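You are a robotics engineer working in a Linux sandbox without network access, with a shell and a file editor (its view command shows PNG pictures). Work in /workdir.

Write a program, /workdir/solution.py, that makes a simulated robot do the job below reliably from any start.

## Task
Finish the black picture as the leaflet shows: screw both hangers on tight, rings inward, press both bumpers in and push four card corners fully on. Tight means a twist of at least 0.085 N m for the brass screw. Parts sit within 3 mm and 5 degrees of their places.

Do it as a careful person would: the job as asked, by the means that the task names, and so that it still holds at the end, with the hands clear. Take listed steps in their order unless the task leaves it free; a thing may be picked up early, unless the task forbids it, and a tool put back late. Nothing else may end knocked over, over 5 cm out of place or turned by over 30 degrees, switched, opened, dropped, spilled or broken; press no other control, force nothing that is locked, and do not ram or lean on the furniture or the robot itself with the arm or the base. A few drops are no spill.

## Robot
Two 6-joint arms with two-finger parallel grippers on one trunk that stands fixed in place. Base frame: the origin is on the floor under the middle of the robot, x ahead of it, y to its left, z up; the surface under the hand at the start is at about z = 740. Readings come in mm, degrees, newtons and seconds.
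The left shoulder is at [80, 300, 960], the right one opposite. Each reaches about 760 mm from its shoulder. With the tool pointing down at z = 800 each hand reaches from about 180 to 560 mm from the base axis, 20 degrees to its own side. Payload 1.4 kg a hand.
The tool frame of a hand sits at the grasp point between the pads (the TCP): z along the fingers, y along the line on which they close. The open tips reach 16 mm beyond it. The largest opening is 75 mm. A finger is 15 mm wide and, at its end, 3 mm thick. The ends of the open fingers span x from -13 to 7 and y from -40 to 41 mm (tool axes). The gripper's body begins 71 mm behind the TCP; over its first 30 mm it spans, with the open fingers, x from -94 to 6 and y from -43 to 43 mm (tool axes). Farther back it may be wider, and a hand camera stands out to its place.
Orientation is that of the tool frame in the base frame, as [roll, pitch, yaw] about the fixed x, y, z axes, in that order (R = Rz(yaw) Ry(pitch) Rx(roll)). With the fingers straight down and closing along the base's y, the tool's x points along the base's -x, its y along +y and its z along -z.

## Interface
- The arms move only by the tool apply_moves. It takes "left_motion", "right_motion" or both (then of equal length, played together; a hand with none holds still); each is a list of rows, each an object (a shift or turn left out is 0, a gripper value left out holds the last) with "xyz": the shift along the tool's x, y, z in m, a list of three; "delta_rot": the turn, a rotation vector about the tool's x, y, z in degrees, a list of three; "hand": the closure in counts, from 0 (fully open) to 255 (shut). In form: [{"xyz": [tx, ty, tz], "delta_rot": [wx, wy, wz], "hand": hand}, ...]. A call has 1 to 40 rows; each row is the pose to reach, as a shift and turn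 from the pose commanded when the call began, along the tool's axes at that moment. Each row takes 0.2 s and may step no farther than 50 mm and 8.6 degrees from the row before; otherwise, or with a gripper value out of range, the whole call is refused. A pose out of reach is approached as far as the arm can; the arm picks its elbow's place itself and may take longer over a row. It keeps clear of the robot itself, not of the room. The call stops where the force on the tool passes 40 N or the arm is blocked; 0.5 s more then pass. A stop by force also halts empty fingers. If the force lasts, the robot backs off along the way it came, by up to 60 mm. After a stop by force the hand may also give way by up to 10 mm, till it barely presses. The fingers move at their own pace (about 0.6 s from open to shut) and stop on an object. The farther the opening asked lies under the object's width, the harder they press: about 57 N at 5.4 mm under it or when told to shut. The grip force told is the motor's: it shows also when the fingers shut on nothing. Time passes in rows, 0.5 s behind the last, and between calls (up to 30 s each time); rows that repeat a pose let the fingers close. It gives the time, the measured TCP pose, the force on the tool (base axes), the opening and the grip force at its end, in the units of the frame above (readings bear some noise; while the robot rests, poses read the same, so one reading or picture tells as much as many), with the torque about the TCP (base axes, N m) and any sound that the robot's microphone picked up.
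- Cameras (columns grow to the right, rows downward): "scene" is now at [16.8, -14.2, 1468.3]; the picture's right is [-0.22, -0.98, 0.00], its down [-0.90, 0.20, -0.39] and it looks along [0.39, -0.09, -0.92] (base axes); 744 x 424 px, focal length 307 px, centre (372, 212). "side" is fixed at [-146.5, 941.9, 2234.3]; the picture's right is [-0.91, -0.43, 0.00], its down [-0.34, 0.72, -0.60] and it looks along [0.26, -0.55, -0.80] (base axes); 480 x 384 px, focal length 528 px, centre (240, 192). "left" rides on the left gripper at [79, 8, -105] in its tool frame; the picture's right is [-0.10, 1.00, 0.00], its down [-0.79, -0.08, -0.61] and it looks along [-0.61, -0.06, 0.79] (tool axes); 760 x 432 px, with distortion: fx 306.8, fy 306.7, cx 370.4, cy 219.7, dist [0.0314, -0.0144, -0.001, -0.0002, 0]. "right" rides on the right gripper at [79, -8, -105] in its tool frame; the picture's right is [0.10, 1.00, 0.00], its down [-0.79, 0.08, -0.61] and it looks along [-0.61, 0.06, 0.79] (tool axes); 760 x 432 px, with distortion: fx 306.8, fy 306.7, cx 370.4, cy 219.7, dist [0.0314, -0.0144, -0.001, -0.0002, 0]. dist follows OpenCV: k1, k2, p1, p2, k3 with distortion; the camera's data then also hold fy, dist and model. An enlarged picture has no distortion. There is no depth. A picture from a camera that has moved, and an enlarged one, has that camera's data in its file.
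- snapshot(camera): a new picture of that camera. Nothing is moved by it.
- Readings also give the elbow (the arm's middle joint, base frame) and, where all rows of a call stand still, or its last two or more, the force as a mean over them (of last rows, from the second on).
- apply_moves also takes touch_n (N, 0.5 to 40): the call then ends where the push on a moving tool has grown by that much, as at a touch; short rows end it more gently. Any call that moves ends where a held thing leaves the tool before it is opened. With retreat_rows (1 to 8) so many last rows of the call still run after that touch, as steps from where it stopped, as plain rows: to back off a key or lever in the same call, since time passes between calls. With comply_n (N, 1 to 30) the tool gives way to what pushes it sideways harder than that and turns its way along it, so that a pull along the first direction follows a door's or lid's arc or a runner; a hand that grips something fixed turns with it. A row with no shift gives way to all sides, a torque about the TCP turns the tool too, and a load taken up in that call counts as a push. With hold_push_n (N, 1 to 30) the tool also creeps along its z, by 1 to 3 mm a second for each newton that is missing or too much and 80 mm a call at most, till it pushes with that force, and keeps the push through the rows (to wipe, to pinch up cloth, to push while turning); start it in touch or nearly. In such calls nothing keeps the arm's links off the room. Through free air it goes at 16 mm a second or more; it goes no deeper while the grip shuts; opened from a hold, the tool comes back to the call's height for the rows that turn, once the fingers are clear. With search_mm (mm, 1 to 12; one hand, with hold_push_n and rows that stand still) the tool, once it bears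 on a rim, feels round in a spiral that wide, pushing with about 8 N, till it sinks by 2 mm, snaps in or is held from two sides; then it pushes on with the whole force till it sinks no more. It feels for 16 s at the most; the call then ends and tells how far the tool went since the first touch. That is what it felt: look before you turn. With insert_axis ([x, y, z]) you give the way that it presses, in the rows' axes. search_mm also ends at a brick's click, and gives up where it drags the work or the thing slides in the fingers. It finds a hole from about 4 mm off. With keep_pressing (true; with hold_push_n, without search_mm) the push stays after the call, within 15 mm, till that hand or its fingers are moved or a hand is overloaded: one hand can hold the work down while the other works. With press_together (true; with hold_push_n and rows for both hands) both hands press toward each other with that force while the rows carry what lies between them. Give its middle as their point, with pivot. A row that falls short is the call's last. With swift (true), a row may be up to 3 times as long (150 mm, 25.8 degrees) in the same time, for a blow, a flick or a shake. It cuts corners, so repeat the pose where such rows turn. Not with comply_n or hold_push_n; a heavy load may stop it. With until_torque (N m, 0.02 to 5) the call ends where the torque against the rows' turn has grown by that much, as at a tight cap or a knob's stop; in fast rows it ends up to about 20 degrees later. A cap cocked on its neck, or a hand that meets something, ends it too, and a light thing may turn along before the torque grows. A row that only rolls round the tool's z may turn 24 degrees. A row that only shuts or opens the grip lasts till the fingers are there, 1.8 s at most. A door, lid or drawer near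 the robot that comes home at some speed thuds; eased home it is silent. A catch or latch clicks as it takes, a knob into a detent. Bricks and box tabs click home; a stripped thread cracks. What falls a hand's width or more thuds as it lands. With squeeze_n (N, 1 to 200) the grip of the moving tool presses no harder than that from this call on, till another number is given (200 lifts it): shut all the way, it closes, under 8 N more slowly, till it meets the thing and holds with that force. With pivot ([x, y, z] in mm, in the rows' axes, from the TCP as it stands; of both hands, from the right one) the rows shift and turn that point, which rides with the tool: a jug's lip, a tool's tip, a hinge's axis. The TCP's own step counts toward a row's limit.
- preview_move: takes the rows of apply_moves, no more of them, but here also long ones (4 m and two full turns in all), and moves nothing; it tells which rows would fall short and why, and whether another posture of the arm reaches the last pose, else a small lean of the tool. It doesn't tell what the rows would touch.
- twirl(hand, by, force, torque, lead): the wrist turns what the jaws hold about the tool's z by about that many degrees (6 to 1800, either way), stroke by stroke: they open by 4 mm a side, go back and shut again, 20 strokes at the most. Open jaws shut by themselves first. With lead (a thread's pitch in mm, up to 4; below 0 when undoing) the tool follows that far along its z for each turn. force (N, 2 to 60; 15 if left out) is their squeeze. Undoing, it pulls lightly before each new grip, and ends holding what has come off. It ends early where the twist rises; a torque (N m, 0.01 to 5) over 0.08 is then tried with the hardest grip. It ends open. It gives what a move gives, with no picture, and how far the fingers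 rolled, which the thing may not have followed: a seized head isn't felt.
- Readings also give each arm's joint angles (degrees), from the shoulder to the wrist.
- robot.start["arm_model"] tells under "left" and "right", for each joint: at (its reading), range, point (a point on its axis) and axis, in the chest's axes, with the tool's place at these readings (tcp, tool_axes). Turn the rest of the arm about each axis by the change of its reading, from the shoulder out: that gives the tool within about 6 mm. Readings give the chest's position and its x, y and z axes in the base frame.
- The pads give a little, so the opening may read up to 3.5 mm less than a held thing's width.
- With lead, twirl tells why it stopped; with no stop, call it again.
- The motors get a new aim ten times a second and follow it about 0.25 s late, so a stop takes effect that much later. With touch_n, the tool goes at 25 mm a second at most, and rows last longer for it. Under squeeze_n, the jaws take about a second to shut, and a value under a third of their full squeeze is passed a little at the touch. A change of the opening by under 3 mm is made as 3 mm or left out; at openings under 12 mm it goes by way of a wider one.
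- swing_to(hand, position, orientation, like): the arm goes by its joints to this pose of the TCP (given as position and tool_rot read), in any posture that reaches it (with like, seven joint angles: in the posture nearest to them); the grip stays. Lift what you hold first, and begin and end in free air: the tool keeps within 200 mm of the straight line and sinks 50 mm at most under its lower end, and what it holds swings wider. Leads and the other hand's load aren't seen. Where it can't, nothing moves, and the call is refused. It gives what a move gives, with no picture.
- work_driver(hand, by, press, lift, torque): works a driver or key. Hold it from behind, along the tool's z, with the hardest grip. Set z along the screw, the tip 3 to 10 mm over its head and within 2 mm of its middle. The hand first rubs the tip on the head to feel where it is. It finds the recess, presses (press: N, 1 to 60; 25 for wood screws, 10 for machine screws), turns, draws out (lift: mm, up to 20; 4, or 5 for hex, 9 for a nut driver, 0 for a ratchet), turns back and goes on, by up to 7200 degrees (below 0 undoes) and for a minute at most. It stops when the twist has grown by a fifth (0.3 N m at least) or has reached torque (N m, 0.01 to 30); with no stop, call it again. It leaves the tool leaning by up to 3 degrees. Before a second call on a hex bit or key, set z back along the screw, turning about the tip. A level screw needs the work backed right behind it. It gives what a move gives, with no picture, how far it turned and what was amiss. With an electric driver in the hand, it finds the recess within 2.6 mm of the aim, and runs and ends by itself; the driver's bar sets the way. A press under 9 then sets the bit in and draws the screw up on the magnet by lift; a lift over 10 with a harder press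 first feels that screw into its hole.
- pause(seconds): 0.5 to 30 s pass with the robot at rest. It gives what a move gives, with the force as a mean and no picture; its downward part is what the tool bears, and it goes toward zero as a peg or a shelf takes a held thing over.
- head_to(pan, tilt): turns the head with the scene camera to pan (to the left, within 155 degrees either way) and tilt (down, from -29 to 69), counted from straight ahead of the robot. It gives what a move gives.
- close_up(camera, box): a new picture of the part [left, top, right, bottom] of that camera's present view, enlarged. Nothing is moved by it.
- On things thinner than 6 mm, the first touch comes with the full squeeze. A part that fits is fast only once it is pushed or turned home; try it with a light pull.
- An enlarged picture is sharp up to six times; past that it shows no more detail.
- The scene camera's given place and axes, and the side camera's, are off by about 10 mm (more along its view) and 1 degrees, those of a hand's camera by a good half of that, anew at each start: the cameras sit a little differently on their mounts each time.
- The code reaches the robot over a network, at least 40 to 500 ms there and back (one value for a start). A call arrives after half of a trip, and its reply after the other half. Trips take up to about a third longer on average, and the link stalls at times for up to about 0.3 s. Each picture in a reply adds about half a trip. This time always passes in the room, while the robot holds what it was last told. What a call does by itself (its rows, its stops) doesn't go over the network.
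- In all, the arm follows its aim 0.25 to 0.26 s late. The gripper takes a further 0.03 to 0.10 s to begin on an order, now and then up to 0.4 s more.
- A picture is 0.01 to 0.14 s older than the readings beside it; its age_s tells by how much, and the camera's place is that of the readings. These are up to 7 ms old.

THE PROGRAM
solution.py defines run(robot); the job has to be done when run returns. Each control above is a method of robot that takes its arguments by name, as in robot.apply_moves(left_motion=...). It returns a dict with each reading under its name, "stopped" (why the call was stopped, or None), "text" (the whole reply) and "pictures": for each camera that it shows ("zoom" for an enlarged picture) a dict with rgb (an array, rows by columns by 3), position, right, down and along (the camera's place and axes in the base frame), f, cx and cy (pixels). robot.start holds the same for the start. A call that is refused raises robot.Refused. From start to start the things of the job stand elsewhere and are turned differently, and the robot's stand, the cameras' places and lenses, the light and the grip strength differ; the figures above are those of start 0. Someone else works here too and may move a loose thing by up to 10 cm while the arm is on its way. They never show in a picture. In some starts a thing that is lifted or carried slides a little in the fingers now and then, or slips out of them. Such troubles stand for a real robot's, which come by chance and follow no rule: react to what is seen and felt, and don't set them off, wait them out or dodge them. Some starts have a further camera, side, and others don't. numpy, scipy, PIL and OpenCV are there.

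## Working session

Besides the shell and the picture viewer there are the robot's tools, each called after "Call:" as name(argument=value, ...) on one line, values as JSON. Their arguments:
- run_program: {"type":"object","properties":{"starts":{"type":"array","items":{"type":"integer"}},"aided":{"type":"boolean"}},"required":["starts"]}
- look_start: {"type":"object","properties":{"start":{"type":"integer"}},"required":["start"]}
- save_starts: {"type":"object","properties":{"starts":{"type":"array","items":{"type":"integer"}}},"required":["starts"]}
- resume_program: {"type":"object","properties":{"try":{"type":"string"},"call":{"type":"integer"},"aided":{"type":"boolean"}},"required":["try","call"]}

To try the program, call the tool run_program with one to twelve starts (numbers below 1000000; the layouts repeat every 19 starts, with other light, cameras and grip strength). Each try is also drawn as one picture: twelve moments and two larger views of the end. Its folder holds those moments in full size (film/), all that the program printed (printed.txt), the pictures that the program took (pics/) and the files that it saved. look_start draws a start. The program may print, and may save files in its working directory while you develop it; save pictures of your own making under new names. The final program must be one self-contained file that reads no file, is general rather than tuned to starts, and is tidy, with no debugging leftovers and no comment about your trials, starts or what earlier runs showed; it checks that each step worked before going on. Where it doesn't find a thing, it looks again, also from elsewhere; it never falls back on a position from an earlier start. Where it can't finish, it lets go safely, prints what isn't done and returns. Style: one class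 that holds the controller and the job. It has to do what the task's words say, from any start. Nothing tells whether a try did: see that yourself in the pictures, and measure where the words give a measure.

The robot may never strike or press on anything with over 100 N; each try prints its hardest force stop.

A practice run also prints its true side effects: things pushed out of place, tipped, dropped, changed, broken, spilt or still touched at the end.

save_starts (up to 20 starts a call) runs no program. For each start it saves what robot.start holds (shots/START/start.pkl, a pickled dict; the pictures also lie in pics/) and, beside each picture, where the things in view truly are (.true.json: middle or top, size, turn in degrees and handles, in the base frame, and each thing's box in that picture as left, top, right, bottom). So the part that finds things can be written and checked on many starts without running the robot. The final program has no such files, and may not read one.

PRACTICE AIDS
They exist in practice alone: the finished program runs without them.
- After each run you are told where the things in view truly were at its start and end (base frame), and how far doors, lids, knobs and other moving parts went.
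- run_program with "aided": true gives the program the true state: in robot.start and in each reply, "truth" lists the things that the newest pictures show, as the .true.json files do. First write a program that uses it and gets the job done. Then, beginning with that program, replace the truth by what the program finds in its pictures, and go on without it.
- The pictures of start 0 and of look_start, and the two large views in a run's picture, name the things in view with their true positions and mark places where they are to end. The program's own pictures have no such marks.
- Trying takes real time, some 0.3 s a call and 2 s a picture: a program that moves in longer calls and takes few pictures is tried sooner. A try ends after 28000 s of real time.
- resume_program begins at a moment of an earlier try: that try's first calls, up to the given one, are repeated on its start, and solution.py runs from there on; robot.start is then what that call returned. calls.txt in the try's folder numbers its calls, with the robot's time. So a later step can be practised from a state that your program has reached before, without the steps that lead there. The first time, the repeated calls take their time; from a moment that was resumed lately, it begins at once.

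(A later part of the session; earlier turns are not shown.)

```bash
cd /workdir && cat src/e_look.py src/f_survey.py src/g_plan.py
```

```text
    # ------------------------------------------------------------ cameras

    def look(self, arm=None, points=None):
        """A view from the hand's camera or, with no arm, the scene camera; enlarged round the points."""
        name = arm.name if arm else 'scene'
        pose = self.tool(arm) @ self.camera(arm) if arm else self.scene_pose
        if points is None:
            picture = self.lenses[name] = self.robot.snapshot(camera=name)['pictures'][name]
        else:
            whole = view_of(self.lenses[name], pose)
            pixels, size = project(whole, points), np.array(whole.image.shape[1::-1])
            pixels = np.clip(pixels, 0, size)
            half = size / 2 * np.clip((np.ptp(pixels, axis=0) / size).max(), 1 / 6, 0.95)
            centre = np.clip((pixels.min(0) + pixels.max(0)) / 2, half, size - half)
            box = np.rint(np.r_[centre - half, centre + half]).astype(int).tolist()
            picture = self.robot.close_up(camera=name, box=box)['pictures']['zoom']
        view = view_of(picture, self.given_pose(picture) if pose is None else pose)
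        if arm:
            arm.joints = arm_joints(arm.side, self.given_pose(picture) @ inverse(arm.mount))
            view.pose = self.tool(arm) @ self.camera(arm)
            fingers = [(FINGER + (0, arm.opening / 2, 0)) * (1, sign, 1) for sign in (1, -1)]
            hide(view, [carry(self.tool(arm), piece) for piece in fingers + [PALM]], 2 if arm.finger_sighting else 12)
        return view

    def look_at(self, arm, point, reach):
        return self.look(arm, point + reach * np.vstack([np.eye(3), -np.eye(3), 0.58 * brick(*[(-1, 1)] * 3)]))

    def viewpoints(self, arm, point, distances, rise, ignore=()):
        """Free joint postures at which the hand's camera sees the point, rise degrees above its axis."""
        bearing, slope, roll, distance = (grid.ravel() for grid in np.meshgrid(
            np.arange(-180.0, 180, 20), np.arange(0.0, 66, 13), (-25.0, 0, 25), distances))
        cameras = (shift(*point) @ turn('z', bearing) @ turn('x', 180 - slope) @ turn('z', roll)
                   @ shift(z=-distance) @ turn('x', -rise))
        joints = self.joints_for(arm, cameras @ inverse(self.camera(arm)))
        good = np.flatnonzero(self.limit_margin(joints) > 5)
        good = good[self.clearance(arm, joints[good]) > (12 if arm.calibrated else 45)]
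        good = good[self.in_sight(cameras[good, :3, 3], point, ignore)]
        return joints[good], cameras[good]

    @staticmethod
    def effort(arm, joints):
        return norm(joints - arm.joints)

    # ------------------------------------------------------------ calibration

    def sight_picture(self, arm):
        """Measures where the hand's camera sees the picture, and corrects the arm's model by it."""
        view = self.look(arm, carry(self.picture, 1.1 * PICTURE.points) if arm.sightings else None)
        guesses = [stepped(self.picture, (0, 0, z, 0, 0, yaw)) for z in range(-24, 25, 12) for yaw in range(-9, 10, 3)]
        starts = [self.picture] + [match[1] for match in search(view, PICTURE, guesses, 60, 3.0, 5)]
        fit = max((align(view, PICTURE, start, spread(20, 20, 20, 6, 6, 6), (18, 12, 8, 5, 3, 2)) for start in starts),
                  key=lambda fit: fit.score)
        if fit.score < 0.65 or fit.seen < 0.4:
            return False
        arm.sightings.append(Record(joints=arm.joints, slack=arm.slack[0], seen=inverse(view.pose) @ fit.pose,
                                    place=self.picture, weight=whitener(fit.doubt + ARM_SCATTER)))
        self.fit_faults(arm)
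        return True

    def sight_fingers(self, arm):
        """Measures where the hand's camera sees its own open fingertips."""
        view = self.look(arm, carry(self.tool(arm), brick((-5, 15), (-58, 58), (0, 20))))
        view.pose, view.hidden[:] = arm.mount, 0
        starts = search(view, FINGERS, [shift(z=z) for z in np.arange(-14.0, 15, 2)], 24, 0.5, 3)
        fit = max((align(view, FINGERS, start, spread(8, 8, 8, 1, 1, 1), (8, 5, 3, 2)) for _, start in starts),
                  key=lambda fit: fit.score)
        if fit.score > 0.4:
            arm.finger_sighting = Record(seen=inverse(arm.mount) @ fit.pose,
                                         weight=whitener(fit.doubt + spread(0.05, 0.05, 0.05, 0.7, 1.5, 0.4)))
            self.fit_faults(arm)

    def fit_faults(self, arm):
        joints, slack, seen, place, weight = (np.array([getattr(sighting, key) for sighting in arm.sightings])
                                              for key in ('joints', 'slack', 'seen', 'place', 'weight'))

        def misfit(faults):
            mount = arm.mount @ twist(faults[MOUNT])
            errors = gap(self.tool(arm, joints, faults, slack) @ mount @ seen, place)
            parts = [np.einsum('nij,nj->ni', weight, errors).ravel(), (faults - FAULT_MEAN) / FAULT_SPREAD]
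            if arm.finger_sighting:
                parts.append(arm.finger_sighting.weight @ gap(mount @ arm.finger_sighting.seen, np.eye(4)))
            return np.concatenate(parts)

        arm.faults = least_squares(misfit, arm.faults, x_scale=FAULT_SPREAD, loss='soft_l1', f_scale=2.5,
                                   ftol=1e-4, max_nfev=30).x

    def calibrate(self, arm):
        """Learns the arm's faults from views of the picture in postures as unlike as may be."""
        self.park(self.other(arm))
        visited = []
        for _ in range(12):
            joints, cameras = self.viewpoints(arm, self.picture[:3, 3], (250.0, 310.0), 8)
            if visited:
                novelty = norm((joints[:, None] - visited) * (2, 1.5, 1, 1, 1.5, 0.7)).min(1)
                merit = np.minimum(novelty, 90) - 0.2 * self.effort(arm, joints)
            else:
                merit = -self.effort(arm, joints) - 200 * cameras[:, 2, 2]
            visited.append(joints[merit.argmax()])
            if self.travel(arm, visited[-1], FULL_OPENING) and self.sight_picture(arm) and not arm.finger_sighting:
                self.sight_fingers(arm)
            arm.calibrated = len(arm.sightings) >= 3 and bool(arm.finger_sighting)
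            if len(arm.sightings) >= 6 and arm.calibrated:
                break
        return arm.calibrated

    # ------------------------------------------------------------ the table

    def survey(self):
        """Finds the picture and the large things round it with the scene camera."""
        self.set_box('unknown', np.eye(4), (100, -1500, 0), (1500, 1500, TABLE_Z + 245))
        for arm in self.arms:
            self.park(arm)
        del self.boxes['unknown']
        for pan, tilt in ((-6, 60), (-6, 52), (15, 55), (-25, 55)):
            self.take_in(self.robot.head_to(pan=pan, tilt=tilt))
            self.scene_pose = None
            view = self.look()
            self.scene_pose = view.pose
            if self.find_picture(view) and self.find_furniture(view):
                return True
        return False

    def find_picture(self, view):
        """Finds the picture by its tape. It lies level at a known height, which corrects the camera's pose."""
        plan, places = plan_view(view, PICTURE_Z, (50, -700), (1000, 700), 4)
        score, pose = match_pattern(tints(blur(plan, 0.8))[1], places, PICTURE_PATTERN, range(0, 360, 4))
        if score < 0.7:
            return False
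        pose = align(view, PICTURE, pose, spread(10, 10, 20, 2, 2, 4), (5, 3, 2)).pose
        near = self.look(None, carry(pose, 1.15 * PICTURE.points))
        fit = align(near, PICTURE, pose, spread(5, 5, 10, 1, 1, 1), (6, 3, 2, 2))
        self.picture = shift(*fit.pose[:2, 3], PICTURE_Z) @ turn('z', heading(fit.pose))
        self.scene_pose = view.pose = self.picture @ inverse(fit.pose) @ view.pose
        self.set_box('table', shift(z=TABLE_Z), (0, -1500, -60), (1500, 1500, 0))
        self.set_box('picture', self.picture, (*-PICTURE_HALF, -PICTURE_THICKNESS), (*PICTURE_HALF, 0))
        self.set_box('cradle along', self.picture, (-139, -22, -84), (139, 22, -10))
        self.set_box('cradle across', self.picture, (-22, -114, -84), (22, 114, -10))
        return fit.score > 0.6

    @staticmethod
    def match(view, model, poses, reach, grain):
        """The best fit of a large upright thing near the poses."""
        fits = [align(view, model, pose, spread(8, 8, 2, 0.3, 0.3, 4), (4, 3, 2))
                for _, pose in search(view, model, poses, reach, grain, 3)]
        return max(fits, key=lambda fit: fit.score)

    def find_furniture(self, view):
        """Finds the two boards, the driver in its block and the leaflet."""
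        plan, places = plan_view(view, BOARD_Z, self.picture[:2, 3] - (330, 620), self.picture[:2, 3] + (330, 620), 4)
        red, yellow = tints(blur(plan, 0.8))
        across = carry(inverse(self.picture), places)[..., 1]
        wood = (red > 0.09) & (red < 0.55) & (yellow > 0.4) & (np.abs(across) > 150)
        grey = (yellow < np.median(yellow) - 0.1) & (red > np.median(red)) & (np.abs(across) > 150)
        grey &= np.abs(carry(inverse(self.picture), places)[..., 0]) < 170
        self.boards = []
        for model, mask in ((PARTS_BOARD, wood), (CORNER_BOARD, grey)):
            length, width, _ = model.points.max(0)
            _, pose = match_pattern(mask.astype(np.float32), places, [(-length, length, width, 1)],
                                    heading(self.picture) + np.arange(-30, 31, 3))
            fit = self.match(view, model, pose @ turn('z', np.arange(-6.0, 7, 2)), 40, 2.5)
            if fit.score < 0.35:
                return False
            self.boards.append(fit.pose)
            self.set_box(model.name, fit.pose, model.points.min(0), model.points.max(0))
        self.set_box('rack', self.boards[0], (-21, -94, 0), (9, 79, 7))
        self.set_box('fence', self.picture, (-600, -900, -200), (800, -590, 800))
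        fit = self.match(view, LEAFLET, self.picture @ shift(240, 0, TABLE_Z - PICTURE_Z)
                         @ turn('z', np.arange(-24.0, 25, 2)), 130, 4.0)
        self.set_box('leaflet', fit.pose @ LEAFLET_LEAN, (-4, -220, 0), (60, 220, 308))
        self.leaflet = fit
        return self.find_driver(view)

    def find_driver(self, view):
        red, yellow = tints(blur(view.image, 0.8))
        for patch in patches((red > 0.55) & (yellow > 0.7), 3, 100):
            middle = on_level(view, patch.mean(0), BOARD_Z + 175)[0]
            if norm(middle[:2] - self.boards[0][:2, 3]) < 220:
                break
        else:
            return False
        pose = shift(*middle[:2], self.boards[0][2, 3] + 6) @ turn('z', heading(self.boards[0]))
        near = self.look(None, carry(pose, brick((-50, 50), (-70, 70), (0, 225))))
        self.driver = self.match(near, DRIVER, pose @ turn('z', np.arange(-40.0, 41, 5)), 40, 1.2)
        pose = shift(*self.driver.pose[:2, 3], self.boards[0][2, 3]) @ turn('z', heading(self.boards[0]))
        self.block = self.match(near, BLOCK, pose @ turn('z', np.arange(-15.0, 16, 3)), 25, 1.2)
        self.set_box('block', self.block.pose, BLOCK.points.min(0), BLOCK.points.max(0))
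        self.set_box('driver', self.driver.pose, (-26, -24, 60), (26, 24, 222))
        return self.driver.score > 0.3

    # ------------------------------------------------------------ choosing a hold

    def ease(self, arm, tools, opening, ignore=()):
        """How well the arm can take each tool pose: below 0 not at all, from about 1 on with room to spare."""
        joints = self.joints_for(arm, tools)
        least = np.minimum(self.limit_margin(joints) - 2, (joints[:, 2] - 24) * 0.6) / 12
        valid = least > -0.15
        least[valid] = np.minimum(least[valid], self.clearance(arm, joints[valid], opening, ignore, fine=True) / 10)
        strain = 0.08 * (joints[:, 4] / 70)**2 + 0.04 * (joints[:, 5] / 120)**2 + 0.15 * (1 + tools[:, 2, 2])
        return np.minimum(least, 1 + 0.1 * np.clip(least, 0, 2.5) - strain)

    @staticmethod
    def backed(tools, distance):
        """The tool poses drawn back from the work, upward and along the fingers."""
        way = unit((0, 0, 1) - 0.6 * tools[..., :3, 2])
        way = unit(way - (way * tools[..., :3, 1]).sum(-1, keepdims=True) * tools[..., :3, 1])
        return shift(*np.moveaxis(way * distance, -1, 0)) @ tools

    def hold_ease(self, arm, part, poses, holds, alike=None, play=None):
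        """For each pose of the part and each hold, the best ease and its tool pose."""
        alike = part.model.alike if alike is None else alike
        play = part.model.play if play is None else play
        tools = np.reshape(poses, (-1, 1, 1, 4, 4)) @ alike @ inverse(np.array([hold.grip for hold in holds]))[:, None]
        widths, ease = np.array([hold.width for hold in holds])[:, None], np.full(tools.shape[:3], -1.0)
        for width in np.unique(widths):
            some = (widths == width) & (tools[..., 2, 2] < -0.2)
            ease[some] = self.ease(arm, tools[some], width + 2 * play, (part.name,))
            some &= ease > 0
            ease[some] = np.minimum(ease[some], self.ease(arm, self.backed(tools[some], 25), width + 2 * play, (part.name,)))
        return ease.max(2), np.take_along_axis(tools, ease.argmax(2)[..., None, None, None], 2)[:, :, 0]

    def best_moves(self, part, anchors, costs, poses):
        """For each of the poses, the best way to carry the part between it and one of the anchor poses."""
        moves = [Record(merit=-1.0)] * len(poses)
        for arm in self.arms:
            ease, anchor_tools = self.hold_ease(arm, part, anchors, part.model.holds)
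            ease = np.minimum(ease, 1.3) * (1 - np.reshape(costs, (-1, 1)))
            usable = np.flatnonzero(ease.max(0) > 0.05)
            if len(usable) == 0:
                continue
            far_ease, tools = self.hold_ease(arm, part, poses, [part.model.holds[k] for k in usable])
            merit = np.minimum(ease.max(0)[usable], far_ease) * 0.8 + (ease.max(0)[usable] + far_ease) * 0.1
            merit[far_ease < 0.05] = -1
            merit *= 1 - min(0.5, 0.2 * part.setbacks) * self.random.random(merit.shape)
            for index, best in enumerate(merit.argmax(1)):
                if merit[index, best] > max(0, moves[index].merit):
                    anchor = ease[:, usable[best]].argmax()
                    moves[index] = Record(merit=merit[index, best], arm=arm, hold=part.model.holds[usable[best]],
                                          poses=(anchors[anchor], poses[index]),
                                          tools=(anchor_tools[anchor, usable[best]], tools[index, best]))
        return moves

    def free_places(self, part, rest):
        """Poses in which the part could wait on the picture's back, so resting."""
        model, yaws = part.model, np.arange(0.0, 360, 20)
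        reach = PICTURE_HALF - max(20, 0.62 * model.radius)
        spots = [(-1, 0), (-0.4, 0), (0.3, 0), (-0.5, 1), (-0.5, -1), (-1, 1), (-1, -1), (1, 1), (1, -1)]
        if len(model.alike) > 4:
            spots, yaws = spots[1:5], yaws[::2] if abs(rest[2, 2]) < 0.99 else yaws[:1]
        poses = np.vstack([self.picture @ shift(*reach * spot) @ turn('z', yaws) @ rest for spot in spots])
        body = carry(poses, ((model.few[:, None] + model.few) / 2).reshape(-1, 3))
        room = [self.box_distance(box, body).min(1) for box in self.obstacles((part.name, *self.boxes))]
        return poses[np.min(room, 0) > 9] if room else poses

    def next_move(self, part, goals, costs):
        """The move that takes the part to one of the goal poses or, where no hold serves both, toward it."""
        model = part.model
        direct = self.best_moves(part, goals, costs, [part.pose])[0]
        if direct.merit > 0:
            direct.poses, direct.tools, direct.rest = direct.poses[::-1], direct.tools[::-1], None
        if direct.merit > (0.45 if part.relays < 2 else 0):
            return direct
        choices = [(direct.merit + 0.3 * np.sign(direct.merit), direct)]
        for rest in model.rests[:1 if len(model.alike) < 4 else 2][int(model is BUMPER and part.pose[2, 2] < -0.5):]:
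            places = self.free_places(part, rest)
            onward = np.array([move.merit for move in self.best_moves(part, goals, costs, places)])
            for promising in (True, False):
                some = np.argsort(-onward)[:min(30, (onward > 0).sum())] if promising else np.argsort(
                    norm(carry(inverse(self.picture) @ places, model.middle) - (-50, 0, 0)))[:18]
                if len(some) == 0 or (not promising and max(choice[0] for choice in choices) > 0.3):
                    continue
                for tilt, height in itertools.product(model.tilts, (0, 5) if model is HANGER else (0,)):
                    drops = places[some] @ shift(*model.middle) @ tilt @ shift(*-model.middle)
                    drops = shift(z=PICTURE_Z + height - carry(drops, model.points)[..., 2].min(1)) @ drops
                    for index, move in zip(some, self.best_moves(part, [part.pose], [0], drops)):
                        if move.merit > 0:
                            move.rest = places[index]
                            merit = min(move.merit, onward[index]) if promising else 0.25 * move.merit
                            choices.append((merit * (1 if np.trace(tilt) > 3.999 and not height else 0.8), move))
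        return max(choices, key=lambda choice: choice[0])[1]
```

```bash
cd /workdir && cat src/h_handle.py dev/hook.py dev/x.py dev/e22.py
```

```text
    # ------------------------------------------------------------ measuring

    def mask_parts(self, view, but=None):
        """Hides the known parts in the view, all but one."""
        for part in self.parts:
            poses = [self.tool(arm) @ arm.grip for arm in self.arms if arm.held is part] + [part.pose]
            if part is not but and poses[0] is not None and carry(inverse(view.pose), poses[0][:3, 3])[2] > 70:
                hide(view, [carry(poses[0], piece) for piece in part.model.pieces], 2 + int(view.focal[0] / 400))
        return view

    @staticmethod
    def reaches(view, model, pose):
        grain = norm(pose[:3, 3] - view.pose[:3, 3]) / view.focal[0]
        return np.maximum(np.array([1.2, 0.7, 0.35, 0.2]) * model.pitch**0.5 / grain, 2)

    def refit(self, view, model, pose, reach, doubt, turns=(0.0,)):
        """Finds a resting part again within reach of the pose. Gives the fit."""
        middle = carry(pose, model.middle)
        poses = shift(*middle) @ turn('z', np.array(turns)) @ shift(*-middle) @ pose
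        starts = [start for _, start in search(view, model, poses, reach, model.pitch / 3, 3)]
        return max((align(view, model, start, doubt, self.reaches(view, model, pose)) for start in [pose] + starts),
                   key=lambda fit: fit.score * min(1, 0.5 + fit.seen))

    def see_part(self, arm, part, pose, reach, doubt):
        """Looks closely for the part near the pose. Gives the fit."""
        model = part.model
        view = self.mask_parts(self.look_at(arm, carry(pose, model.middle), model.radius + reach), part)
        round_on_end = len(model.alike) > 4 and abs(pose[2, 2]) > 0.95
        fit = self.refit(view, model, pose, reach, doubt, (0.0,) if round_on_end else np.arange(-2, 3) * min(reach, 8))
        fit.eye = view.pose[:3, 3]
        print('   see', part.name, gap(fit.pose, pose), round(fit.score, 2), round(fit.seen, 2), 'v', view.index)  # DEV
        return fit

    def see_picture(self, arm, hole=None):
        """The picture's pose as this arm finds it from where it is, surest round the hole."""
        view = self.mask_parts(self.look(arm))
        fit = align(view, PICTURE, self.picture, spread(2, 2, 0.6, 0.15, 0.15, 0.7), (9, 5, 3, 2))
        print('   picture', gap(fit.pose, self.picture), round(fit.score, 2), round(fit.seen, 2), 'v', view.index)  # DEV
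        self.require(fit.score > 0.5, 'the picture is not where it was')
        if hole is not None:
            view = self.mask_parts(self.look_at(arm, carry(fit.pose, (*hole, 0)), 18))
            wide = fit  # DEV
            fit = align(view, PICTURE, fit.pose, fit.doubt + spread(0.5, 0.5, 0.1, 0.05, 0.05, 0.1), (14, 7, 3, 2))
            print('   hole', gap(fit.pose @ shift(*hole), wide.pose @ shift(*hole)), round(fit.score, 2), round(fit.seen, 2))  # DEV
        return fit.pose

    def holding(self, arm):
        return -4.5 < arm.opening - arm.hold.width < 3

    def see_held(self, arm):
        """Measures how the part sits in the fingers."""
        self.require(self.holding(arm), f'the {arm.held.model.name} is not in the hand')
        model, grip = arm.held.model, arm.grip
        view = self.look_at(arm, carry(self.tool(arm) @ grip, model.middle), model.radius + 6)
        view.pose = self.camera(arm)
        reaches, wobble = self.reaches(view, model, grip), model.wobble
        doubt = spread(0.6, 0.5, 0.6, wobble, wobble, 1)
        fit = align(view, model, grip, doubt, reaches)
        pitches = np.arange(-12.0, 13, 4) if fit.score > 0.7 else np.arange(-48.0, 49, 4)
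        starts = search(view, model, shift(z=10) @ turn('y', pitches) @ shift(z=-10) @ grip, 9, model.pitch / 3, 3)
        firm = fit  # DEV
        for _, start in starts:
            slid = align(view, model, start, spread(1.5, 0.5, 1.5, 1.5, 5, 1.5), reaches)
            if slid.score * min(1, slid.seen / max(fit.seen, 0.3)) > fit.score + 0.12:
                fit, doubt = slid, spread(3, 0.5, 3, 2, 15, 2)
        print('   held', gap(fit.pose, grip), round(firm.score, 2), 'SLID' * (fit is not firm), round(fit.score, 2), round(fit.seen, 2), arm.opening, 'v', view.index)  # DEV
        self.require(fit.score > 0.3, f'the {model.name} is not seen in the hand')
        arm.grip, _ = merge(grip, doubt, fit, view.pose[:3, 3], 0.05)

    # ------------------------------------------------------------ picking up and putting down

    @staticmethod
    def require(condition, trouble):
        if not condition:
            raise RuntimeError(trouble)

    @staticmethod
    def tool_for(model, pose, grip, near):
        """The tool pose, nearest to the given one, that has a part at this pose in this grip."""
        tools = pose @ (turn('z', np.arange(0, 360, 0.5)) if len(model.alike) > 4 else model.alike) @ inverse(grip)
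        return tools[norm(gap(tools, near)[:, 3:]).argmin()]

    def approach(self, arm, tools, opening=None):
        """Travels to the first of the tool poses that is free."""
        self.require(self.park(self.other(arm)), 'the other arm is in the way')
        for joints in self.joints_for(arm, np.array(tools)):
            if self.limit_margin(joints) > 1.5 and self.clearance(arm, joints, opening)[0] > 1:
                if self.travel(arm, joints, opening):
                    return
                self.require(not arm.held or self.holding(arm), 'the load has left the hand')
        self.require(False, 'there is no free way')

    def pick(self, arm, part, hold, tool):
        """Takes the part with the hold, at about this tool pose, placing it anew from three views on the way."""
        model, opening = part.model, hold.width + 2 * part.model.play
        self.approach(arm, [tool @ shift(-25, 0, -70), shift(z=45) @ self.backed(tool, 25),
                            self.backed(tool, 45), self.backed(tool, 25)], max(opening, 40))
        doubt = spread(6, 6, 2, 0.7, 0.7, 10)
        for distance, reach in ((12, 12), (0, 4), (0, 2)):
            fit = self.see_part(arm, part, part.pose, reach, spread(4, 4, 2, 0.7, 0.7, 8))
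            if fit.score < (0.45 if reach > 2 else 0.3):
                part.hint, part.pose = part.pose[:3, 3], None
                self.require(False, f'the {model.name} is not where it was')
            part.pose, doubt = merge(part.pose, doubt + spread(0.2, 0.2, 0.2, 0.1, 0.1, 0.1), fit, fit.eye, 0.1)
            tool = self.tool_for(model, part.pose, hold.grip, tool)
            self.require(self.limit_margin(self.joints_for(arm, tool)) > 0.7, f'the {model.name} is out of reach')
            if distance:
                self.glide(arm, self.backed(tool, 25), self.backed(tool, distance), stride=16, opening=opening)
            elif reach > 2:
                self.glide(arm, tool, stride=8)
        n = self.robot.n  # DEV
        error = self.settle(arm, tool, (0, 0, 11), 0.8, (1, 0.7, 1), 12)
        print('   settled', round(error, 2), self.robot.n - n)  # DEV
        self.require(error < 2, f'the fingers do not get to the {model.name}')
        self.set_jaws(arm, 0, hold.squeeze)
        arm.held, arm.hold, arm.grip = part, hold, inverse(self.tool(arm)) @ tool @ hold.grip
        arm.grip = shift(y=-carry(arm.grip @ inverse(hold.grip), (0, 0, 10))[1]) @ arm.grip
        print('   width', arm.opening, self.reply[arm.name + '_grasp_force'], gap(arm.grip, hold.grip))  # DEV
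        self.require(self.holding(arm), f'the fingers missed the {model.name}')
        self.glide(arm, self.backed(tool, 25))
        self.see_held(arm)

    def hover(self, move, point=None):
        """Carries the part to just over where the move puts it."""
        arm = move.arm
        tool = self.tool_for(arm.held.model, move.poses[1], arm.grip, move.tools[1])
        self.approach(arm, [self.backed(tool, 25), self.backed(tool, 35), self.backed(move.tools[1], 25)])
        self.see_held(arm)

    def lower(self, arm, pose, depth, tolerance):
        """Centres the held part just over the pose, then aims it that much deeper. Gives the height reached."""
        tool, point = self.tool_for(arm.held.model, pose, arm.grip, self.tool(arm)), arm.grip[:3, 3]
        self.require(self.limit_margin(self.joints_for(arm, tool)) > 0.7, 'the place is out of reach')
        self.glide(arm, shift(z=6) @ tool, shift(z=2) @ tool)
        n = self.robot.n  # DEV
        error = self.settle(arm, shift(z=1.5) @ tool, point, tolerance, (1, 1, 0.35), 14)
        self.glide(arm, shift(z=-depth) @ tool, stride=3, touching=True)
        print('   lowered', round(error, 2), self.robot.n - n, gap(self.tool(arm) @ arm.grip, tool @ arm.grip))  # DEV
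        return carry(self.tool(arm), point)[2] - pose[2, 3]

    def let_go(self, arm, pose):
        """Eases off, opens the fingers and draws them back. The part is then taken to have the pose."""
        part, tool = arm.held, self.tool(arm)
        arm.held, arm.weight, part.pose, part.hint = None, 0.0, pose, tool[:3, 3]
        self.send(arm, np.array([arm.joints]))
        arm.slack = np.zeros(6)
        self.set_jaws(arm, arm.hold.width + 2 * part.model.play)
        self.glide(arm, self.backed(tool, 28), stride=16)

    def bring(self, part, goals, costs=(0,)):
        """Takes the part in a hold that serves one of the goals (picture axes), if need be by way of the picture's back."""
        while True:
            move = self.next_move(part, self.picture @ np.array(goals), costs)
            self.require(move.merit > 0 and part.relays < 4, f'no hold gets the {part.model.name} to its place')
            print('move', part.name, move.arm.name, move.hold.width, move.hold.pitch, round(move.merit, 2), 'relay' * (move.rest is not None), '#', self.robot.n, self.robot.clock)  # DEV
            self.pick(move.arm, part, move.hold, move.tools[0])
            if move.rest is None:
                return move
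            self.hover(move)
            self.lower(move.arm, move.poses[1], 0.3, 1.2)
            self.let_go(move.arm, move.rest)
            part.relays += 1



import sys, time, pickle, traceback
np.set_printoptions(precision=2, suppress=True, linewidth=220)
class Spy:
    def __init__(s, robot):
        s._r = robot; s.start = robot.start; s.Refused = robot.Refused; s.n = 0; s.truth = {}; s.clock = robot.start.get('clock', 0); s.things = robot.start.get('truth', [])
    def __getattr__(s, name):
        f = getattr(s._r, name)
        def g(**k):
            r = f(**k); s.n += 1; s.clock = r.get('clock', s.clock)
            if r.get('truth'): s.things = r['truth']
            if name not in ('snapshot', 'close_up'):
                for l in r['text'].split('\n'):
                    if not l.startswith(('left_', 'right_', 'clock', 'chest', 'head', 'left joints', 'right joints')): print(f'   >> #{s.n}', l[:260])
            return r
        return g
VIEWS = []
_look = PictureFitter.look
def look(self, arm=None, points=None):
    v = _look(self, arm, points); v.index = len(VIEWS)
    VIEWS.append(dict(call=self.robot.n, arm=arm and arm.name, pose=v.pose.copy(), tool=self.tool(arm) if arm else None, opening=arm and arm.opening, by=sys._getframe(1).f_code.co_name, fits=[]))
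    return v
PictureFitter.look = look
MOVES = []
_send = PictureFitter.send
def send(self, arm, aims, *a, **k):
    j0, a0 = arm.joints, arm.aim; r = _send(self, arm, aims, *a, **k)
    MOVES.append(dict(call=self.robot.n, side=arm.side, j0=j0, a0=a0, aims=aims, j1=arm.joints, raw=self.reply.get(arm.name + '_joint angles'), by=sys._getframe(2).f_code.co_name)); return r
PictureFitter.send = send
def state(job):
    return {k: v for k, v in job.__dict__.items() if k not in ('robot', 'reply')}
def checkpoint(job, tag=''):
    pickle.dump(state(job), open(f'state_{job.robot.n}.pkl', 'wb')); print(f'== checkpoint {tag} call {job.robot.n} t={job.robot.clock}')
def tell(job, *names):
    for t in job.robot.things:
        if any(n in t['name'] for n in names): print('   truth', t['name'], t['centre'], t.get('yaw'), t.get('tilt'), t.get('now', ''), t.get('axis', ''))
def run(robot):
    out = sys.stdout; sys.stdout = open('out.txt', 'w', buffering=1); t0 = time.time()
    spy = Spy(robot)
    try: experiment(spy)
    except Exception: traceback.print_exc(file=sys.stdout); print('EXC', file=out)
    print('wall', time.time() - t0, 'cpu', time.process_time(), 'views', len(VIEWS))
    pickle.dump(VIEWS, open('views.pkl', 'wb')); pickle.dump(MOVES, open('moves.pkl', 'wb'))
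def draw(view, items, name=None, scale=1, crop=False):
    im=cv2.resize(np.clip(view.image,0,255).astype(np.uint8),None,fx=scale,fy=scale,interpolation=cv2.INTER_CUBIC)
    for model,pose in items:
        pts,n,_=outline(view,model,pose)
        for u in (project(view,carry(pose,pts))+.5)*scale-.5:
            if abs(u).max()<1e4: cv2.circle(im,(int(u[0]*16),int(u[1]*16)),12,(255,0,255),-1,cv2.LINE_AA,4)
    if name: cv2.imwrite(name,im[:,:,::-1])
    return im
_align = align
def align(view, model, *a, **k):
    f = _align(view, model, *a, **k)
    if hasattr(view, 'index'): VIEWS[view.index]['fits'].append((model.name, inverse(view.pose) @ f.pose, f.score))
    return f
def resume(robot, path, call=None):
    job = PictureFitter.__new__(PictureFitter); job.robot = robot
    job.__dict__.update(pickle.load(open('/workdir/runs/' + path, 'rb')))
    M = {m.name: m for m in globals().values() if isinstance(m, Record) and hasattr(m, 'pieces')}
    for p in job.parts + [job.driver]:
        if hasattr(p, 'model'): p.model = M[p.model.name]
    for a in job.arms: a.__dict__.setdefault('weight', 0)
    job.__dict__.setdefault('random',np.random.default_rng(0))
    robot.n = call or int(path.split('_')[-1][:-4])
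    job.take_in(robot.pause(seconds=0.5))
    return job
def report(job,arm):
    print(arm.name,'faults',arm.faults,'stiction',arm.stiction)
    for s in arm.sightings: print('   ',s.joints,gap(job.tool(arm,s.joints,None,s.slack)@job.camera(arm)@s.seen,s.place))
    if arm.finger_sighting: print('   fingers',gap(job.camera(arm)@arm.finger_sighting.seen,np.eye(4)))
KINDS={'corner protector':CORNER,'strap hanger':HANGER,'brass screw':SCREW,'wall bumper':BUMPER}
FRAMES=[(350,-66),(500,-66),(550,-66),(550,34),(500,-116),(550,-66),(350,-116),(500,-16),(450,-166),(500,-66),(400,-16),(400,-66),(400,-66),(400,-166),(450,-16),(500,-116),(400,-16),(400,34),(350,-66)]
def true_parts(job,layout,things=None):
    import glob,json
    G=job.picture@inverse(shift(*FRAMES[layout],824));job.gauge=G
    T=things or {(t['name'],tuple(t['centre'])):t for f in glob.glob(f'/workdir/shots/{layout}/pics/*.true.json') for t in json.load(open(f))['things']}.values()
    job.parts=[]
    for t in sorted(T,key=lambda t:(t['name'],t['centre'])):
        if t['name'] in KINDS:
            m=KINDS[t['name']];R=turn('z',t['yaw'])@turn('y',0 if m is CORNER else t['tilt'])
            p=shift(*t['centre'])@R@shift(*{'corner':(0,0,-3.5),'hanger':(-10,0,-11.3),'screw':(0,0,-8),'bumper':(0,0,-7.8)}[m.name])
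            job.parts.append(Record(name=f'{m.name} {sum(q.model is m for q in job.parts)}',model=m,pose=G@p,done=False,setbacks=0,relays=0))
    return {p.name:p for p in job.parts}
def truth(job,*names):
    F=(inverse(job.gauge)@job.picture)[:3,3]
    for t in job.robot.things:
        if any(n in t['name'] for n in names) and norm(t['centre'][:2]-F[:2])<190: print('   TRUTH',t['name'][-12:],t['centre']-F,t.get('yaw'),t.get('tilt'),t.get('now',''),t.get('axis',''),t['pivot']-F if 'pivot' in t else '')
def choose(job,arm,part,goal,holds=None):
    holds=holds or part.model.holds
    e0,t0=job.hold_ease(arm,part,part.pose,holds);e1,t1=job.hold_ease(arm,part,goal,holds)
    e=np.minimum(e0,e1)-[h.cost for h in holds]-.3*(1+t1[:,2,2]);k=e.argmax()
    print('hold',part.name,holds[k].width,holds[k].pitch,e0[k].round(2),e1[k].round(2),job.joints_for(arm,t0[k]),job.joints_for(arm,t1[k]))
    return holds[k],t0[k],t1[k]
def local_picture(job,arm,hole):
    v=job.look(arm);f=align(v,PICTURE,job.picture,spread(1.5,1.5,1.5,.4,.4,.4),(6,3,2))
    print('  snap',gap(f.pose@shift(*hole),job.picture@shift(*hole)),round(f.score,2),round(f.seen,2))
    v=job.look_at(arm,carry(job.picture,(*hole,0)),16)
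    if arm.held: hide(v,[carry(job.tool(arm)@arm.grip,p) for p in arm.held.model.pieces],6)
    g=align(v,PICTURE,f.pose,f.doubt+spread(.5,.5,.3,.1,.1,.1),(14,7,3,2))
    print('  zoom',gap(g.pose@shift(*hole),job.picture@shift(*hole)),round(g.score,2),round(g.seen,2))
    return g.pose
def nearest_tool(arm,goal,tool):
    m=arm.held.model
    tools=goal@(turn('z',np.arange(360.)) if len(m.alike)>2 else m.alike)@inverse(arm.grip)
    return tools[norm(gap(tools,tool)[:,3:]).argmin()]
def where(job,arm,T,pt,tag=''):
    print('  ',tag,'err',gap(job.tool(arm)@shift(*pt),T@shift(*pt)),'F',arm.force,'w',arm.opening,'#',job.robot.n)
def orbit(job,arm,point,n,reach,dist=(150.,190.),snap=True):
    seen=[]
    for k in range(n):
        J,C=job.viewpoints(arm,point,dist,15)
        d=unit(C[:,:3,3]-point)
        m=norm(d[:,None]-seen).min(1) if seen else d[:,2]
        i=(m-.0005*job.effort(arm,J)).argmax();seen.append(d[i])
        if job.travel(arm,J[i],75):
            if snap:
                v=job.look(arm);f=align(v,PICTURE,job.picture,spread(1.5,1.5,1.5,.4,.4,.4),(6,3,2));print('orbit',d[i],len(VIEWS),gap(f.pose@inverse(job.picture)@shift(*point),shift(*point)),round(f.score,2))
            job.look_at(arm,point,reach)
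def watch(job,arm,point,dist=(170.,220.,280.),want=None,rise=15):
    J,C=job.viewpoints(arm,point,dist,rise,('driver',));d=C[:,:3,3]-point
    m=-norm(d)/300+(unit(d)@unit(np.array(want,float)) if want is not None else 0)*2
    i=m.argmax();print('watch',d[i],J[i]);return job.travel(arm,J[i],75)
def true_of(job,name):
    return [t for t in job.robot.things if name in t['name']]
def corner_goal(q): return shift(125*q[0],100*q[1],-11)@turn('z',np.degrees(np.arctan2(q[1],q[0])))@turn('y',90)@turn('z',90)@shift(z=-37.2)
def why(job,arm,tool,opening):
    J=job.joints_for(arm,tool);c,r=job.spheres(arm,J[None],opening);c=c[0]
    d={n:job.box_distance(b,c)-r for n,b in [('shelf',SHELF),*job.boxes.items()]}
    return str(J.round().astype(int))+' '+' '.join(f'{n}:{v.min():.0f}#{v.argmin()}' for n,v in d.items() if v.min()<5)
def V4(s): return pinches(shift(z=3.55)@turn('y',45*s)@shift(0,2,23)@turn('y',-90)@turn('x',-90),52,(0,0,4),np.arange(-60.,61,5))
FLAT=shift(z=13.55)@turn('x',90)@shift(z=-17)
def tipped(a): return shift(y=-13.55)@turn('x',-a)@shift(y=13.55)
ON_PLANE=spread(2,2,.1,.3,.3,5)
def experiment(robot):
    job=resume(robot,'013_start0/state_33.pkl');P=true_parts(job,0)
    for hole,part,screw in zip(SCREW_HOLES,(P['hanger 0'],P['hanger 1']),(P['screw 0'],P['screw 1'])):
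        seat=shift(*hole)@turn('z',-90*np.sign(hole[1]))
        move=job.bring(part,[seat]);arm=move.arm;job.hover(move)
        L=job.see_picture(arm,hole)
        print(job.lower(arm,L@seat,.8,.3));truth(job,'hanger')
        f=job.see_part(arm,part,L@seat,2,ON_PLANE)
        job.let_go(arm,L@seat);truth(job,'hanger')
        f=job.see_part(arm,part,L@seat,4,ON_PLANE);part.local=inverse(L)@f.pose;part.pose=job.picture@part.local
        checkpoint(job)
        move=job.bring(screw,[shift(*hole,-1)]);arm=move.arm;job.hover(move)
        L=job.see_picture(arm);f=job.see_part(arm,part,L@part.local,3,ON_PLANE)
        L=shift(*(f.pose-L@part.local)[:3,3])@L
        G=L@shift(*(part.local[:2,3]+hole)/2,1.5)
        print(job.lower(arm,G,4.5,.35)+1.5);truth(job,'hanger','screw');job.look_at(arm,G[:3,3],20)
        job.let_go(arm,job.picture@shift(*hole,-1));truth(job,'hanger','screw')
        job.see_part(arm,screw,L@shift(*hole,-1),3,spread(1,1,.5,3,3,1));job.see_part(arm,part,L@seat,3,ON_PLANE)
        checkpoint(job)
```

View /workdir/start0/pics/000_scene.png

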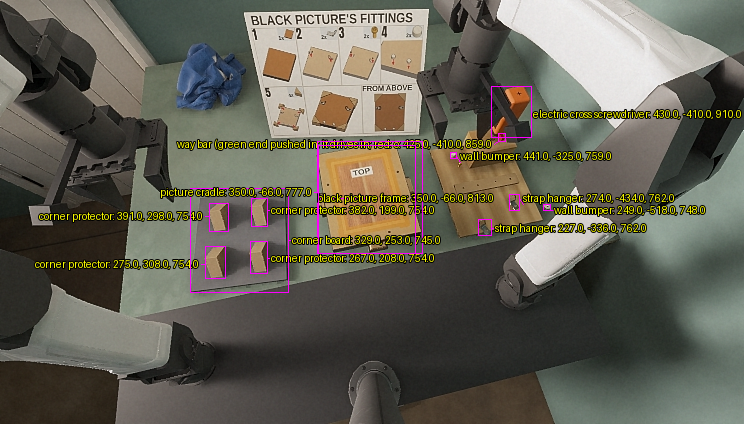

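```bash
cd /workdir && cat runs/028_start0/out.txt | cut -c1-200; cat show.py; cat dev/e13.py dev/e14.py
```

```text
move hanger 0 right 21.2 20.0 1.14 relay # 34 57.7
   see hanger 0 [ 2.08 -1.44  1.6   0.1  -0.12  0.36] 0.63 1.0 v 0
   see hanger 0 [ 0.7   0.11  1.22  0.24  0.18 -0.18] 0.67 1.0 v 1
   see hanger 0 [ 0.27 -0.16 -0.73  0.06 -0.09  0.16] 0.67 1.0 v 2
   settled 0.72 3
   width 21.9 22.3 [ 0.22  0.07  1.07 -0.36  0.29 -0.09]
   held [ 0.24 -0.16 -0.4   0.12  1.99 -0.07] 0.72  0.72 0.91 21.9 v 3
   held [-0.43  0.06  0.27 -0.09  0.19 -0.22] 0.73  0.73 0.94 21.9 v 4
   lowered 0.36 4 [ 1.16  1.58  1.64  0.18 -0.42 -0.04]
move hanger 0 right 21.2 10.0 1.2  # 56 86.5
   see hanger 0 [ 1.15  2.07  1.02 -0.18 -0.16  0.12] 0.59 1.0 v 5
   see hanger 0 [ 1.22 -0.39  1.66  0.32  0.16 -0.91] 0.61 1.0 v 6
   see hanger 0 [ 0.71 -0.07  0.64  0.26 -0.04 -0.62] 0.63 1.0 v 7
   settled 0.79 1
   width 21.9 22.3 [ 0.51  0.    0.95 -0.18  0.48  0.15]
   held [-0.68 -0.1  -0.69  0.2  -0.49 -0.02] 0.61  0.61 0.92 21.9 v 8
   held [ 0.06  0.11 -0.04 -0.42  0.01 -0.26] 0.66  0.66 0.93 21.9 v 9
   picture [-1.24  0.27  0.7   0.01 -0.01 -0.13] 0.87 0.42 v 10
   hole [ 0.01 -0.02  0.02  0.01 -0.   -0.01] 0.59 0.09
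   lowered 0.3 3 [ 0.43 -0.26  1.02 -0.13 -0.1   0.26]
1.0155497738381882
   TRUTH strap hanger [34. 77. 12.] -90.0 1   
   see hanger 0 [-0.57  0.47  0.02  0.27 -0.02  1.  ] 0.57 0.91 v 12
   TRUTH strap hanger [34. 76. 11.] -90.0 0   
   see hanger 0 [-0.93  1.01  0.01  0.12  0.06  1.16] 0.51 1.0 v 13
== checkpoint  call 79 t=114.5
move screw 0 right 9 -15.0 1.24  # 79 114.5
   see screw 0 [ 0.87 -0.87  1.18 -0.02 -0.38  0.38] 0.88 1.0 v 14
   see screw 0 [ 0.17  0.15  0.61  0.43 -0.14 -1.06] 0.73 1.0 v 15
   see screw 0 [ 0.37 -0.47 -0.46  0.15 -0.11  1.08] 0.74 1.0 v 16
   settled 0.62 0
   width 7.9 23.4 [ 0.37 -0.07 -0.43  0.35 -0.12  0.23]
   held [-0.39 -0.35 -0.09  1.39  0.17 -0.09] 0.74  0.74 0.74 7.9 v 17
   held [-0.04 -0.05 -0.03  0.27 -0.13 -0.02] 0.78  0.78 0.74 7.9 v 18
   picture [-1.7   1.13  0.61  0.03  0.07  0.07] 0.87 0.31 v 19
   see hanger 0 [-0.25 -0.2   0.   -0.01  0.08 -0.66] 0.5 1.0 v 20
   lowered 0.13 7 [ 0.13 -0.53 -1.7  -0.08 -0.09 -0.09]
-0.19700870105782542
   TRUTH strap hanger [32. 76. 11.] -96.0 0   
   TRUTH brass screw [34. 86.  7.] 68.0 0   
   TRUTH strap hanger [32. 76. 11.] -96.0 0   
   TRUTH brass screw [34. 86.  7.] 67.0 0   
   see screw 0 [-0.52  0.71  0.15  0.81  0.38  0.  ] 0.85 0.59 v 22
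   see hanger 0 [-1.22  0.99 -0.    0.03  0.02 -6.13] 0.45 0.79 v 23
== checkpoint  call 106 t=144.1
move hanger 1 right 21.2 -35.0 0.78  # 106 144.1
   see hanger 1 [ 2.24 -1.26  1.63 -0.26 -0.41 -0.74] 0.7 1.0 v 24
   see hanger 1 [ 1.58  0.35  0.07 -0.12 -0.31  0.92] 0.58 1.0 v 25
   see hanger 1 [ 1.13  0.42 -0.81 -0.37  0.12 -0.76] 0.62 1.0 v 26
   settled 0.14 1
   width 21.9 22.5 [ 0.63  0.14 -0.89  0.32  0.37  0.34]
   held [-0.57 -0.07 -0.2   0.02  1.68  0.14] 0.57  0.57 0.89 21.9 v 27
   held [-0.07 -0.11  0.21 -0.5   0.31 -0.36] 0.58  0.58 0.9 21.9 v 28
   picture [-1.79  0.23  0.46 -0.01  0.02  0.29] 0.76 0.81 v 29
   hole [-0.01 -0.16 -0.02  0.    0.   -0.01] 0.22 0.13
   lowered 0.81 15 [-0.07 -0.53  1.03 -0.05  0.1  -0.17]
1.034330784430722
   TRUTH strap hanger [32. 76. 11.] -96.0 0   
   TRUTH strap hanger [ 34. -75.  12.] 90.0 1   
   see hanger 1 [-0.74  3.01  0.03  0.19 -0.02  0.33] 0.53 0.8 v 31
   TRUTH strap hanger [32. 76. 11.] -96.0 0   
   TRUTH strap hanger [ 34. -75.  11.] 90.0 0   
   see hanger 1 [-1.01 -0.07 -0.01 -0.03 -0.05 -0.75] 0.59 1.0 v 32
== checkpoint  call 141 t=185.4
move screw 1 right 9 30.0 1.13  # 141 185.4
   see screw 1 [-0.11  0.35  1.28 -0.25  0.04 -0.11] 0.75 1.0 v 33
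   see screw 1 [ 1.09 -0.5   2.26 -0.09 -0.2  -0.21] 0.88 1.0 v 34
   see screw 1 [ 0.28 -0.14  2.36 -0.27 -0.08  1.03] 0.82 1.0 v 35
   settled 0.8 2
   width 7.8 31.9 [ 0.34  0.11 -0.95 -0.38 -1.03 -0.21]
   held [-0.01  0.07 -0.09  0.96  0.87 -0.01] 0.63  0.63 0.61 7.8 v 36
   held [-0.01 -0.04 -0.15  0.13 -0.22 -0.03] 0.63  0.63 0.62 7.8 v 37
   picture [ 1.45 -2.22 -0.42 -0.01 -0.03  0.39] 0.81 0.4 v 38
   see hanger 1 [-1.16  0.17  0.01 -0.18  0.01  0.21] 0.61 0.83 v 39
   lowered 1.23 15 [-0.19  1.27 -3.96  0.17 -0.03  0.1 ]
-2.4569334934976723
   TRUTH strap hanger [32. 76. 11.] -101.0 0   
   TRUTH strap hanger [ 33. -76.  11.] 96.0 0   
   TRUTH brass screw [ 35. -85.   7.] -99.0 0   
   TRUTH strap hanger [32. 76. 11.] -101.0 0   
   TRUTH strap hanger [ 33. -76.  11.] 96.0 0   
   TRUTH brass screw [ 35. -85.   7.] -99.0 0   
   see screw 1 [ 1.8   2.71 -0.    0.34 -0.15 -0.01] 0.42 0.21 v 41
   see hanger 1 [-0.66 -0.79  0.01 -0.18  0.05  5.4 ] 0.57 0.87 v 42
== checkpoint  call 178 t=228.3
wall 287.898943901062 cpu 5.079413782 views 43
# show.py rundir cols scale idx... : views with their best fits drawn
exec(open('/workdir/dev/lib.py').read())
MODELS={m.name:m for m in globals().copy().values() if isinstance(m,Record) and hasattr(m,'pieces')}
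def render(d,i,scale,raw=False):
    V=pickle.load(open(d+'/views.pkl','rb'))[i]
    n=len(pickle.load(open(d+'/views.pkl','rb')));f=sorted(glob.glob(f"{d}/pics/*.png"),key=lambda f:int(f.split('/')[-1].split('_')[0]))[-n:][i]
    v=loadview(f);v.pose=np.eye(4);best={}
    for n,p,s in V['fits']:
        if n not in best or s>=best[n][1]: best[n]=(p,s)
    im=draw(v,[] if raw else [(MODELS[n],p) for n,(p,s) in best.items() if n in MODELS],scale)
    cv2.putText(im,f"{d.split('/')[-1]} v{i} #{V['call']} {V['by']} "+' '.join(f'{n}:{s:.2f}' for n,(p,s) in best.items()),(2,11),0,.4,(255,255,0),1,cv2.LINE_AA)
    return im
if __name__=='__main__':
    raw='raw' in sys.argv;A=[a for a in sys.argv if a!='raw']
    ims=[]
    for d in sorted(glob.glob('runs/'+A[1]),key=lambda s:(len(s),s)):
        for a in A[4:]:
            for i in (range(*map(int,a.split(':'))) if ':' in a else [int(a)]):
                try: ims.append(render(d,i,float(A[3]),raw))
                except (IndexError,FileNotFoundError): pass
    tile(ims,int(A[2]),'/tmp/m.png')
def experiment(robot):
    job=resume(robot,'016_start0/state_130.pkl');arm,left=job.arms;P={p.name:p for p in job.parts}
    D=job.driver;D.name='driver';D.model=DRIVER;print(gap(inverse(job.gauge)@D.pose,np.eye(4)))
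    hold=[h for h in DRIVER.holds if h.pitch==-70][0]
    e,t=job.hold_ease(arm,D,D.pose,[hold]);T=t[0];print(e,job.joints_for(arm,T))
    print(job.travel(arm,job.joints_for(arm,T@shift(z=-90)),75));doubt=spread(6,6,3,1,1,5)
    for z in (-45,0):
        v=job.look(arm);f=align(v,DRIVER,D.pose,spread(5,5,3,.7,.7,4),(10,6,3,2));p,doubt=merge(D.pose,doubt,f,v.pose[:3,3]);print(gap(f.pose,D.pose),gap(p,D.pose),f.score);D.pose=p
        T=job.hold_ease(arm,D,D.pose,[hold])[1][0];job.glide(arm,T@shift(z=z))
    print(job.settle(arm,T,(0,0,0),.7,(1,1,1),10))
    job.set_jaws(arm,0,200);job.send(arm,np.array([arm.aim]*3));arm.held=D;arm.grip=inverse(job.tool(arm))@D.pose;print(arm.opening,job.reply['right_grasp_force']);tell(job,'driver','block')
    pt=arm.grip[:3,3];arm.weight=3.
    for z in (0,10,30,90):
        job.push(arm,shift(z=z)@T,pt,(0,0,0));where(job,arm,shift(z=z)@T,pt);tell(job,'shaft','block')
    del job.boxes['driver']
    G=P['screw 0'].pose@shift(z=16)
    H=Record(name='driver',model=Record(alike=ROUND,play=5));e,t=job.hold_ease(arm,H,G,[hold]);T=t[0];print(e)
    job.glide(arm,shift(z=130)@job.tool(arm)@shift(0,0,0),stride=25)
    job.glide(arm,shift(z=90)@T,shift(z=20)@T,stride=30);where(job,arm,shift(z=20)@T,pt)
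    for want in ((-1,1,.5),(1,1,.5)):
        watch(job,left,G[:3,3]+(0,0,30),want=want,rise=0);job.look(left);job.look_at(left,G[:3,3]+(0,0,10),28);truth(job,'shaft','screw')
    job.look_at(None,G[:3,3],40)
    job.T=T;checkpoint(job)
def experiment(robot):
    job=resume(robot,'017_start0/state_154.pkl',147);arm,left=job.arms;P={p.name:p for p in job.parts};left.aim=left.joints
    T=job.T;pt=arm.grip[:3,3];G=P['screw 0'].pose@shift(z=16)
    job.look();truth(job,'shaft','screw');where(job,arm,shift(z=20)@T,pt)
    job.set_box('driver',G,(-40,-40,0),(40,40,260))
    watch(job,left,G[:3,3],(280.,330.),want=(-.3,1,.4),rise=22);job.look(left);truth(job,'shaft','screw');where(job,arm,shift(z=20)@T,pt)
    scr=min(true_of(job,'brass'),key=lambda t:-t['centre'][1])['centre']
    def off(): return np.array(true_of(job,'shaft')[0]['pivot'])-scr-(0,0,8)
    T=shift(*-off())@job.tool(arm)
    job.glide(arm,shift(z=4)@T);print(job.settle(arm,shift(z=3)@T,pt,.5,(1,1,.3),10))
    job.look_at(left,G[:3,3],20);print(off());job.look_at(None,G[:3,3],20);job.T=T;checkpoint(job)
    for F in (2,5,8,12,16,16):
        z=min(-2,gap(job.tool(arm)@shift(*pt),T@shift(*pt))[2]) if F>12 else -2
        job.push(arm,shift(z=z)@T,pt,(0,0,-F),hold=3);where(job,arm,T,pt,F);job.look_at(left,G[:3,3],20);truth(job,'shaft','screw');print(job.reply['right_wrist_torque'],robot.clock)
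    checkpoint(job)
```

```bash
cd /workdir && python3 show.py '028*' 2 1 9 11 12 13 20 23
```

```text
(no output)
```

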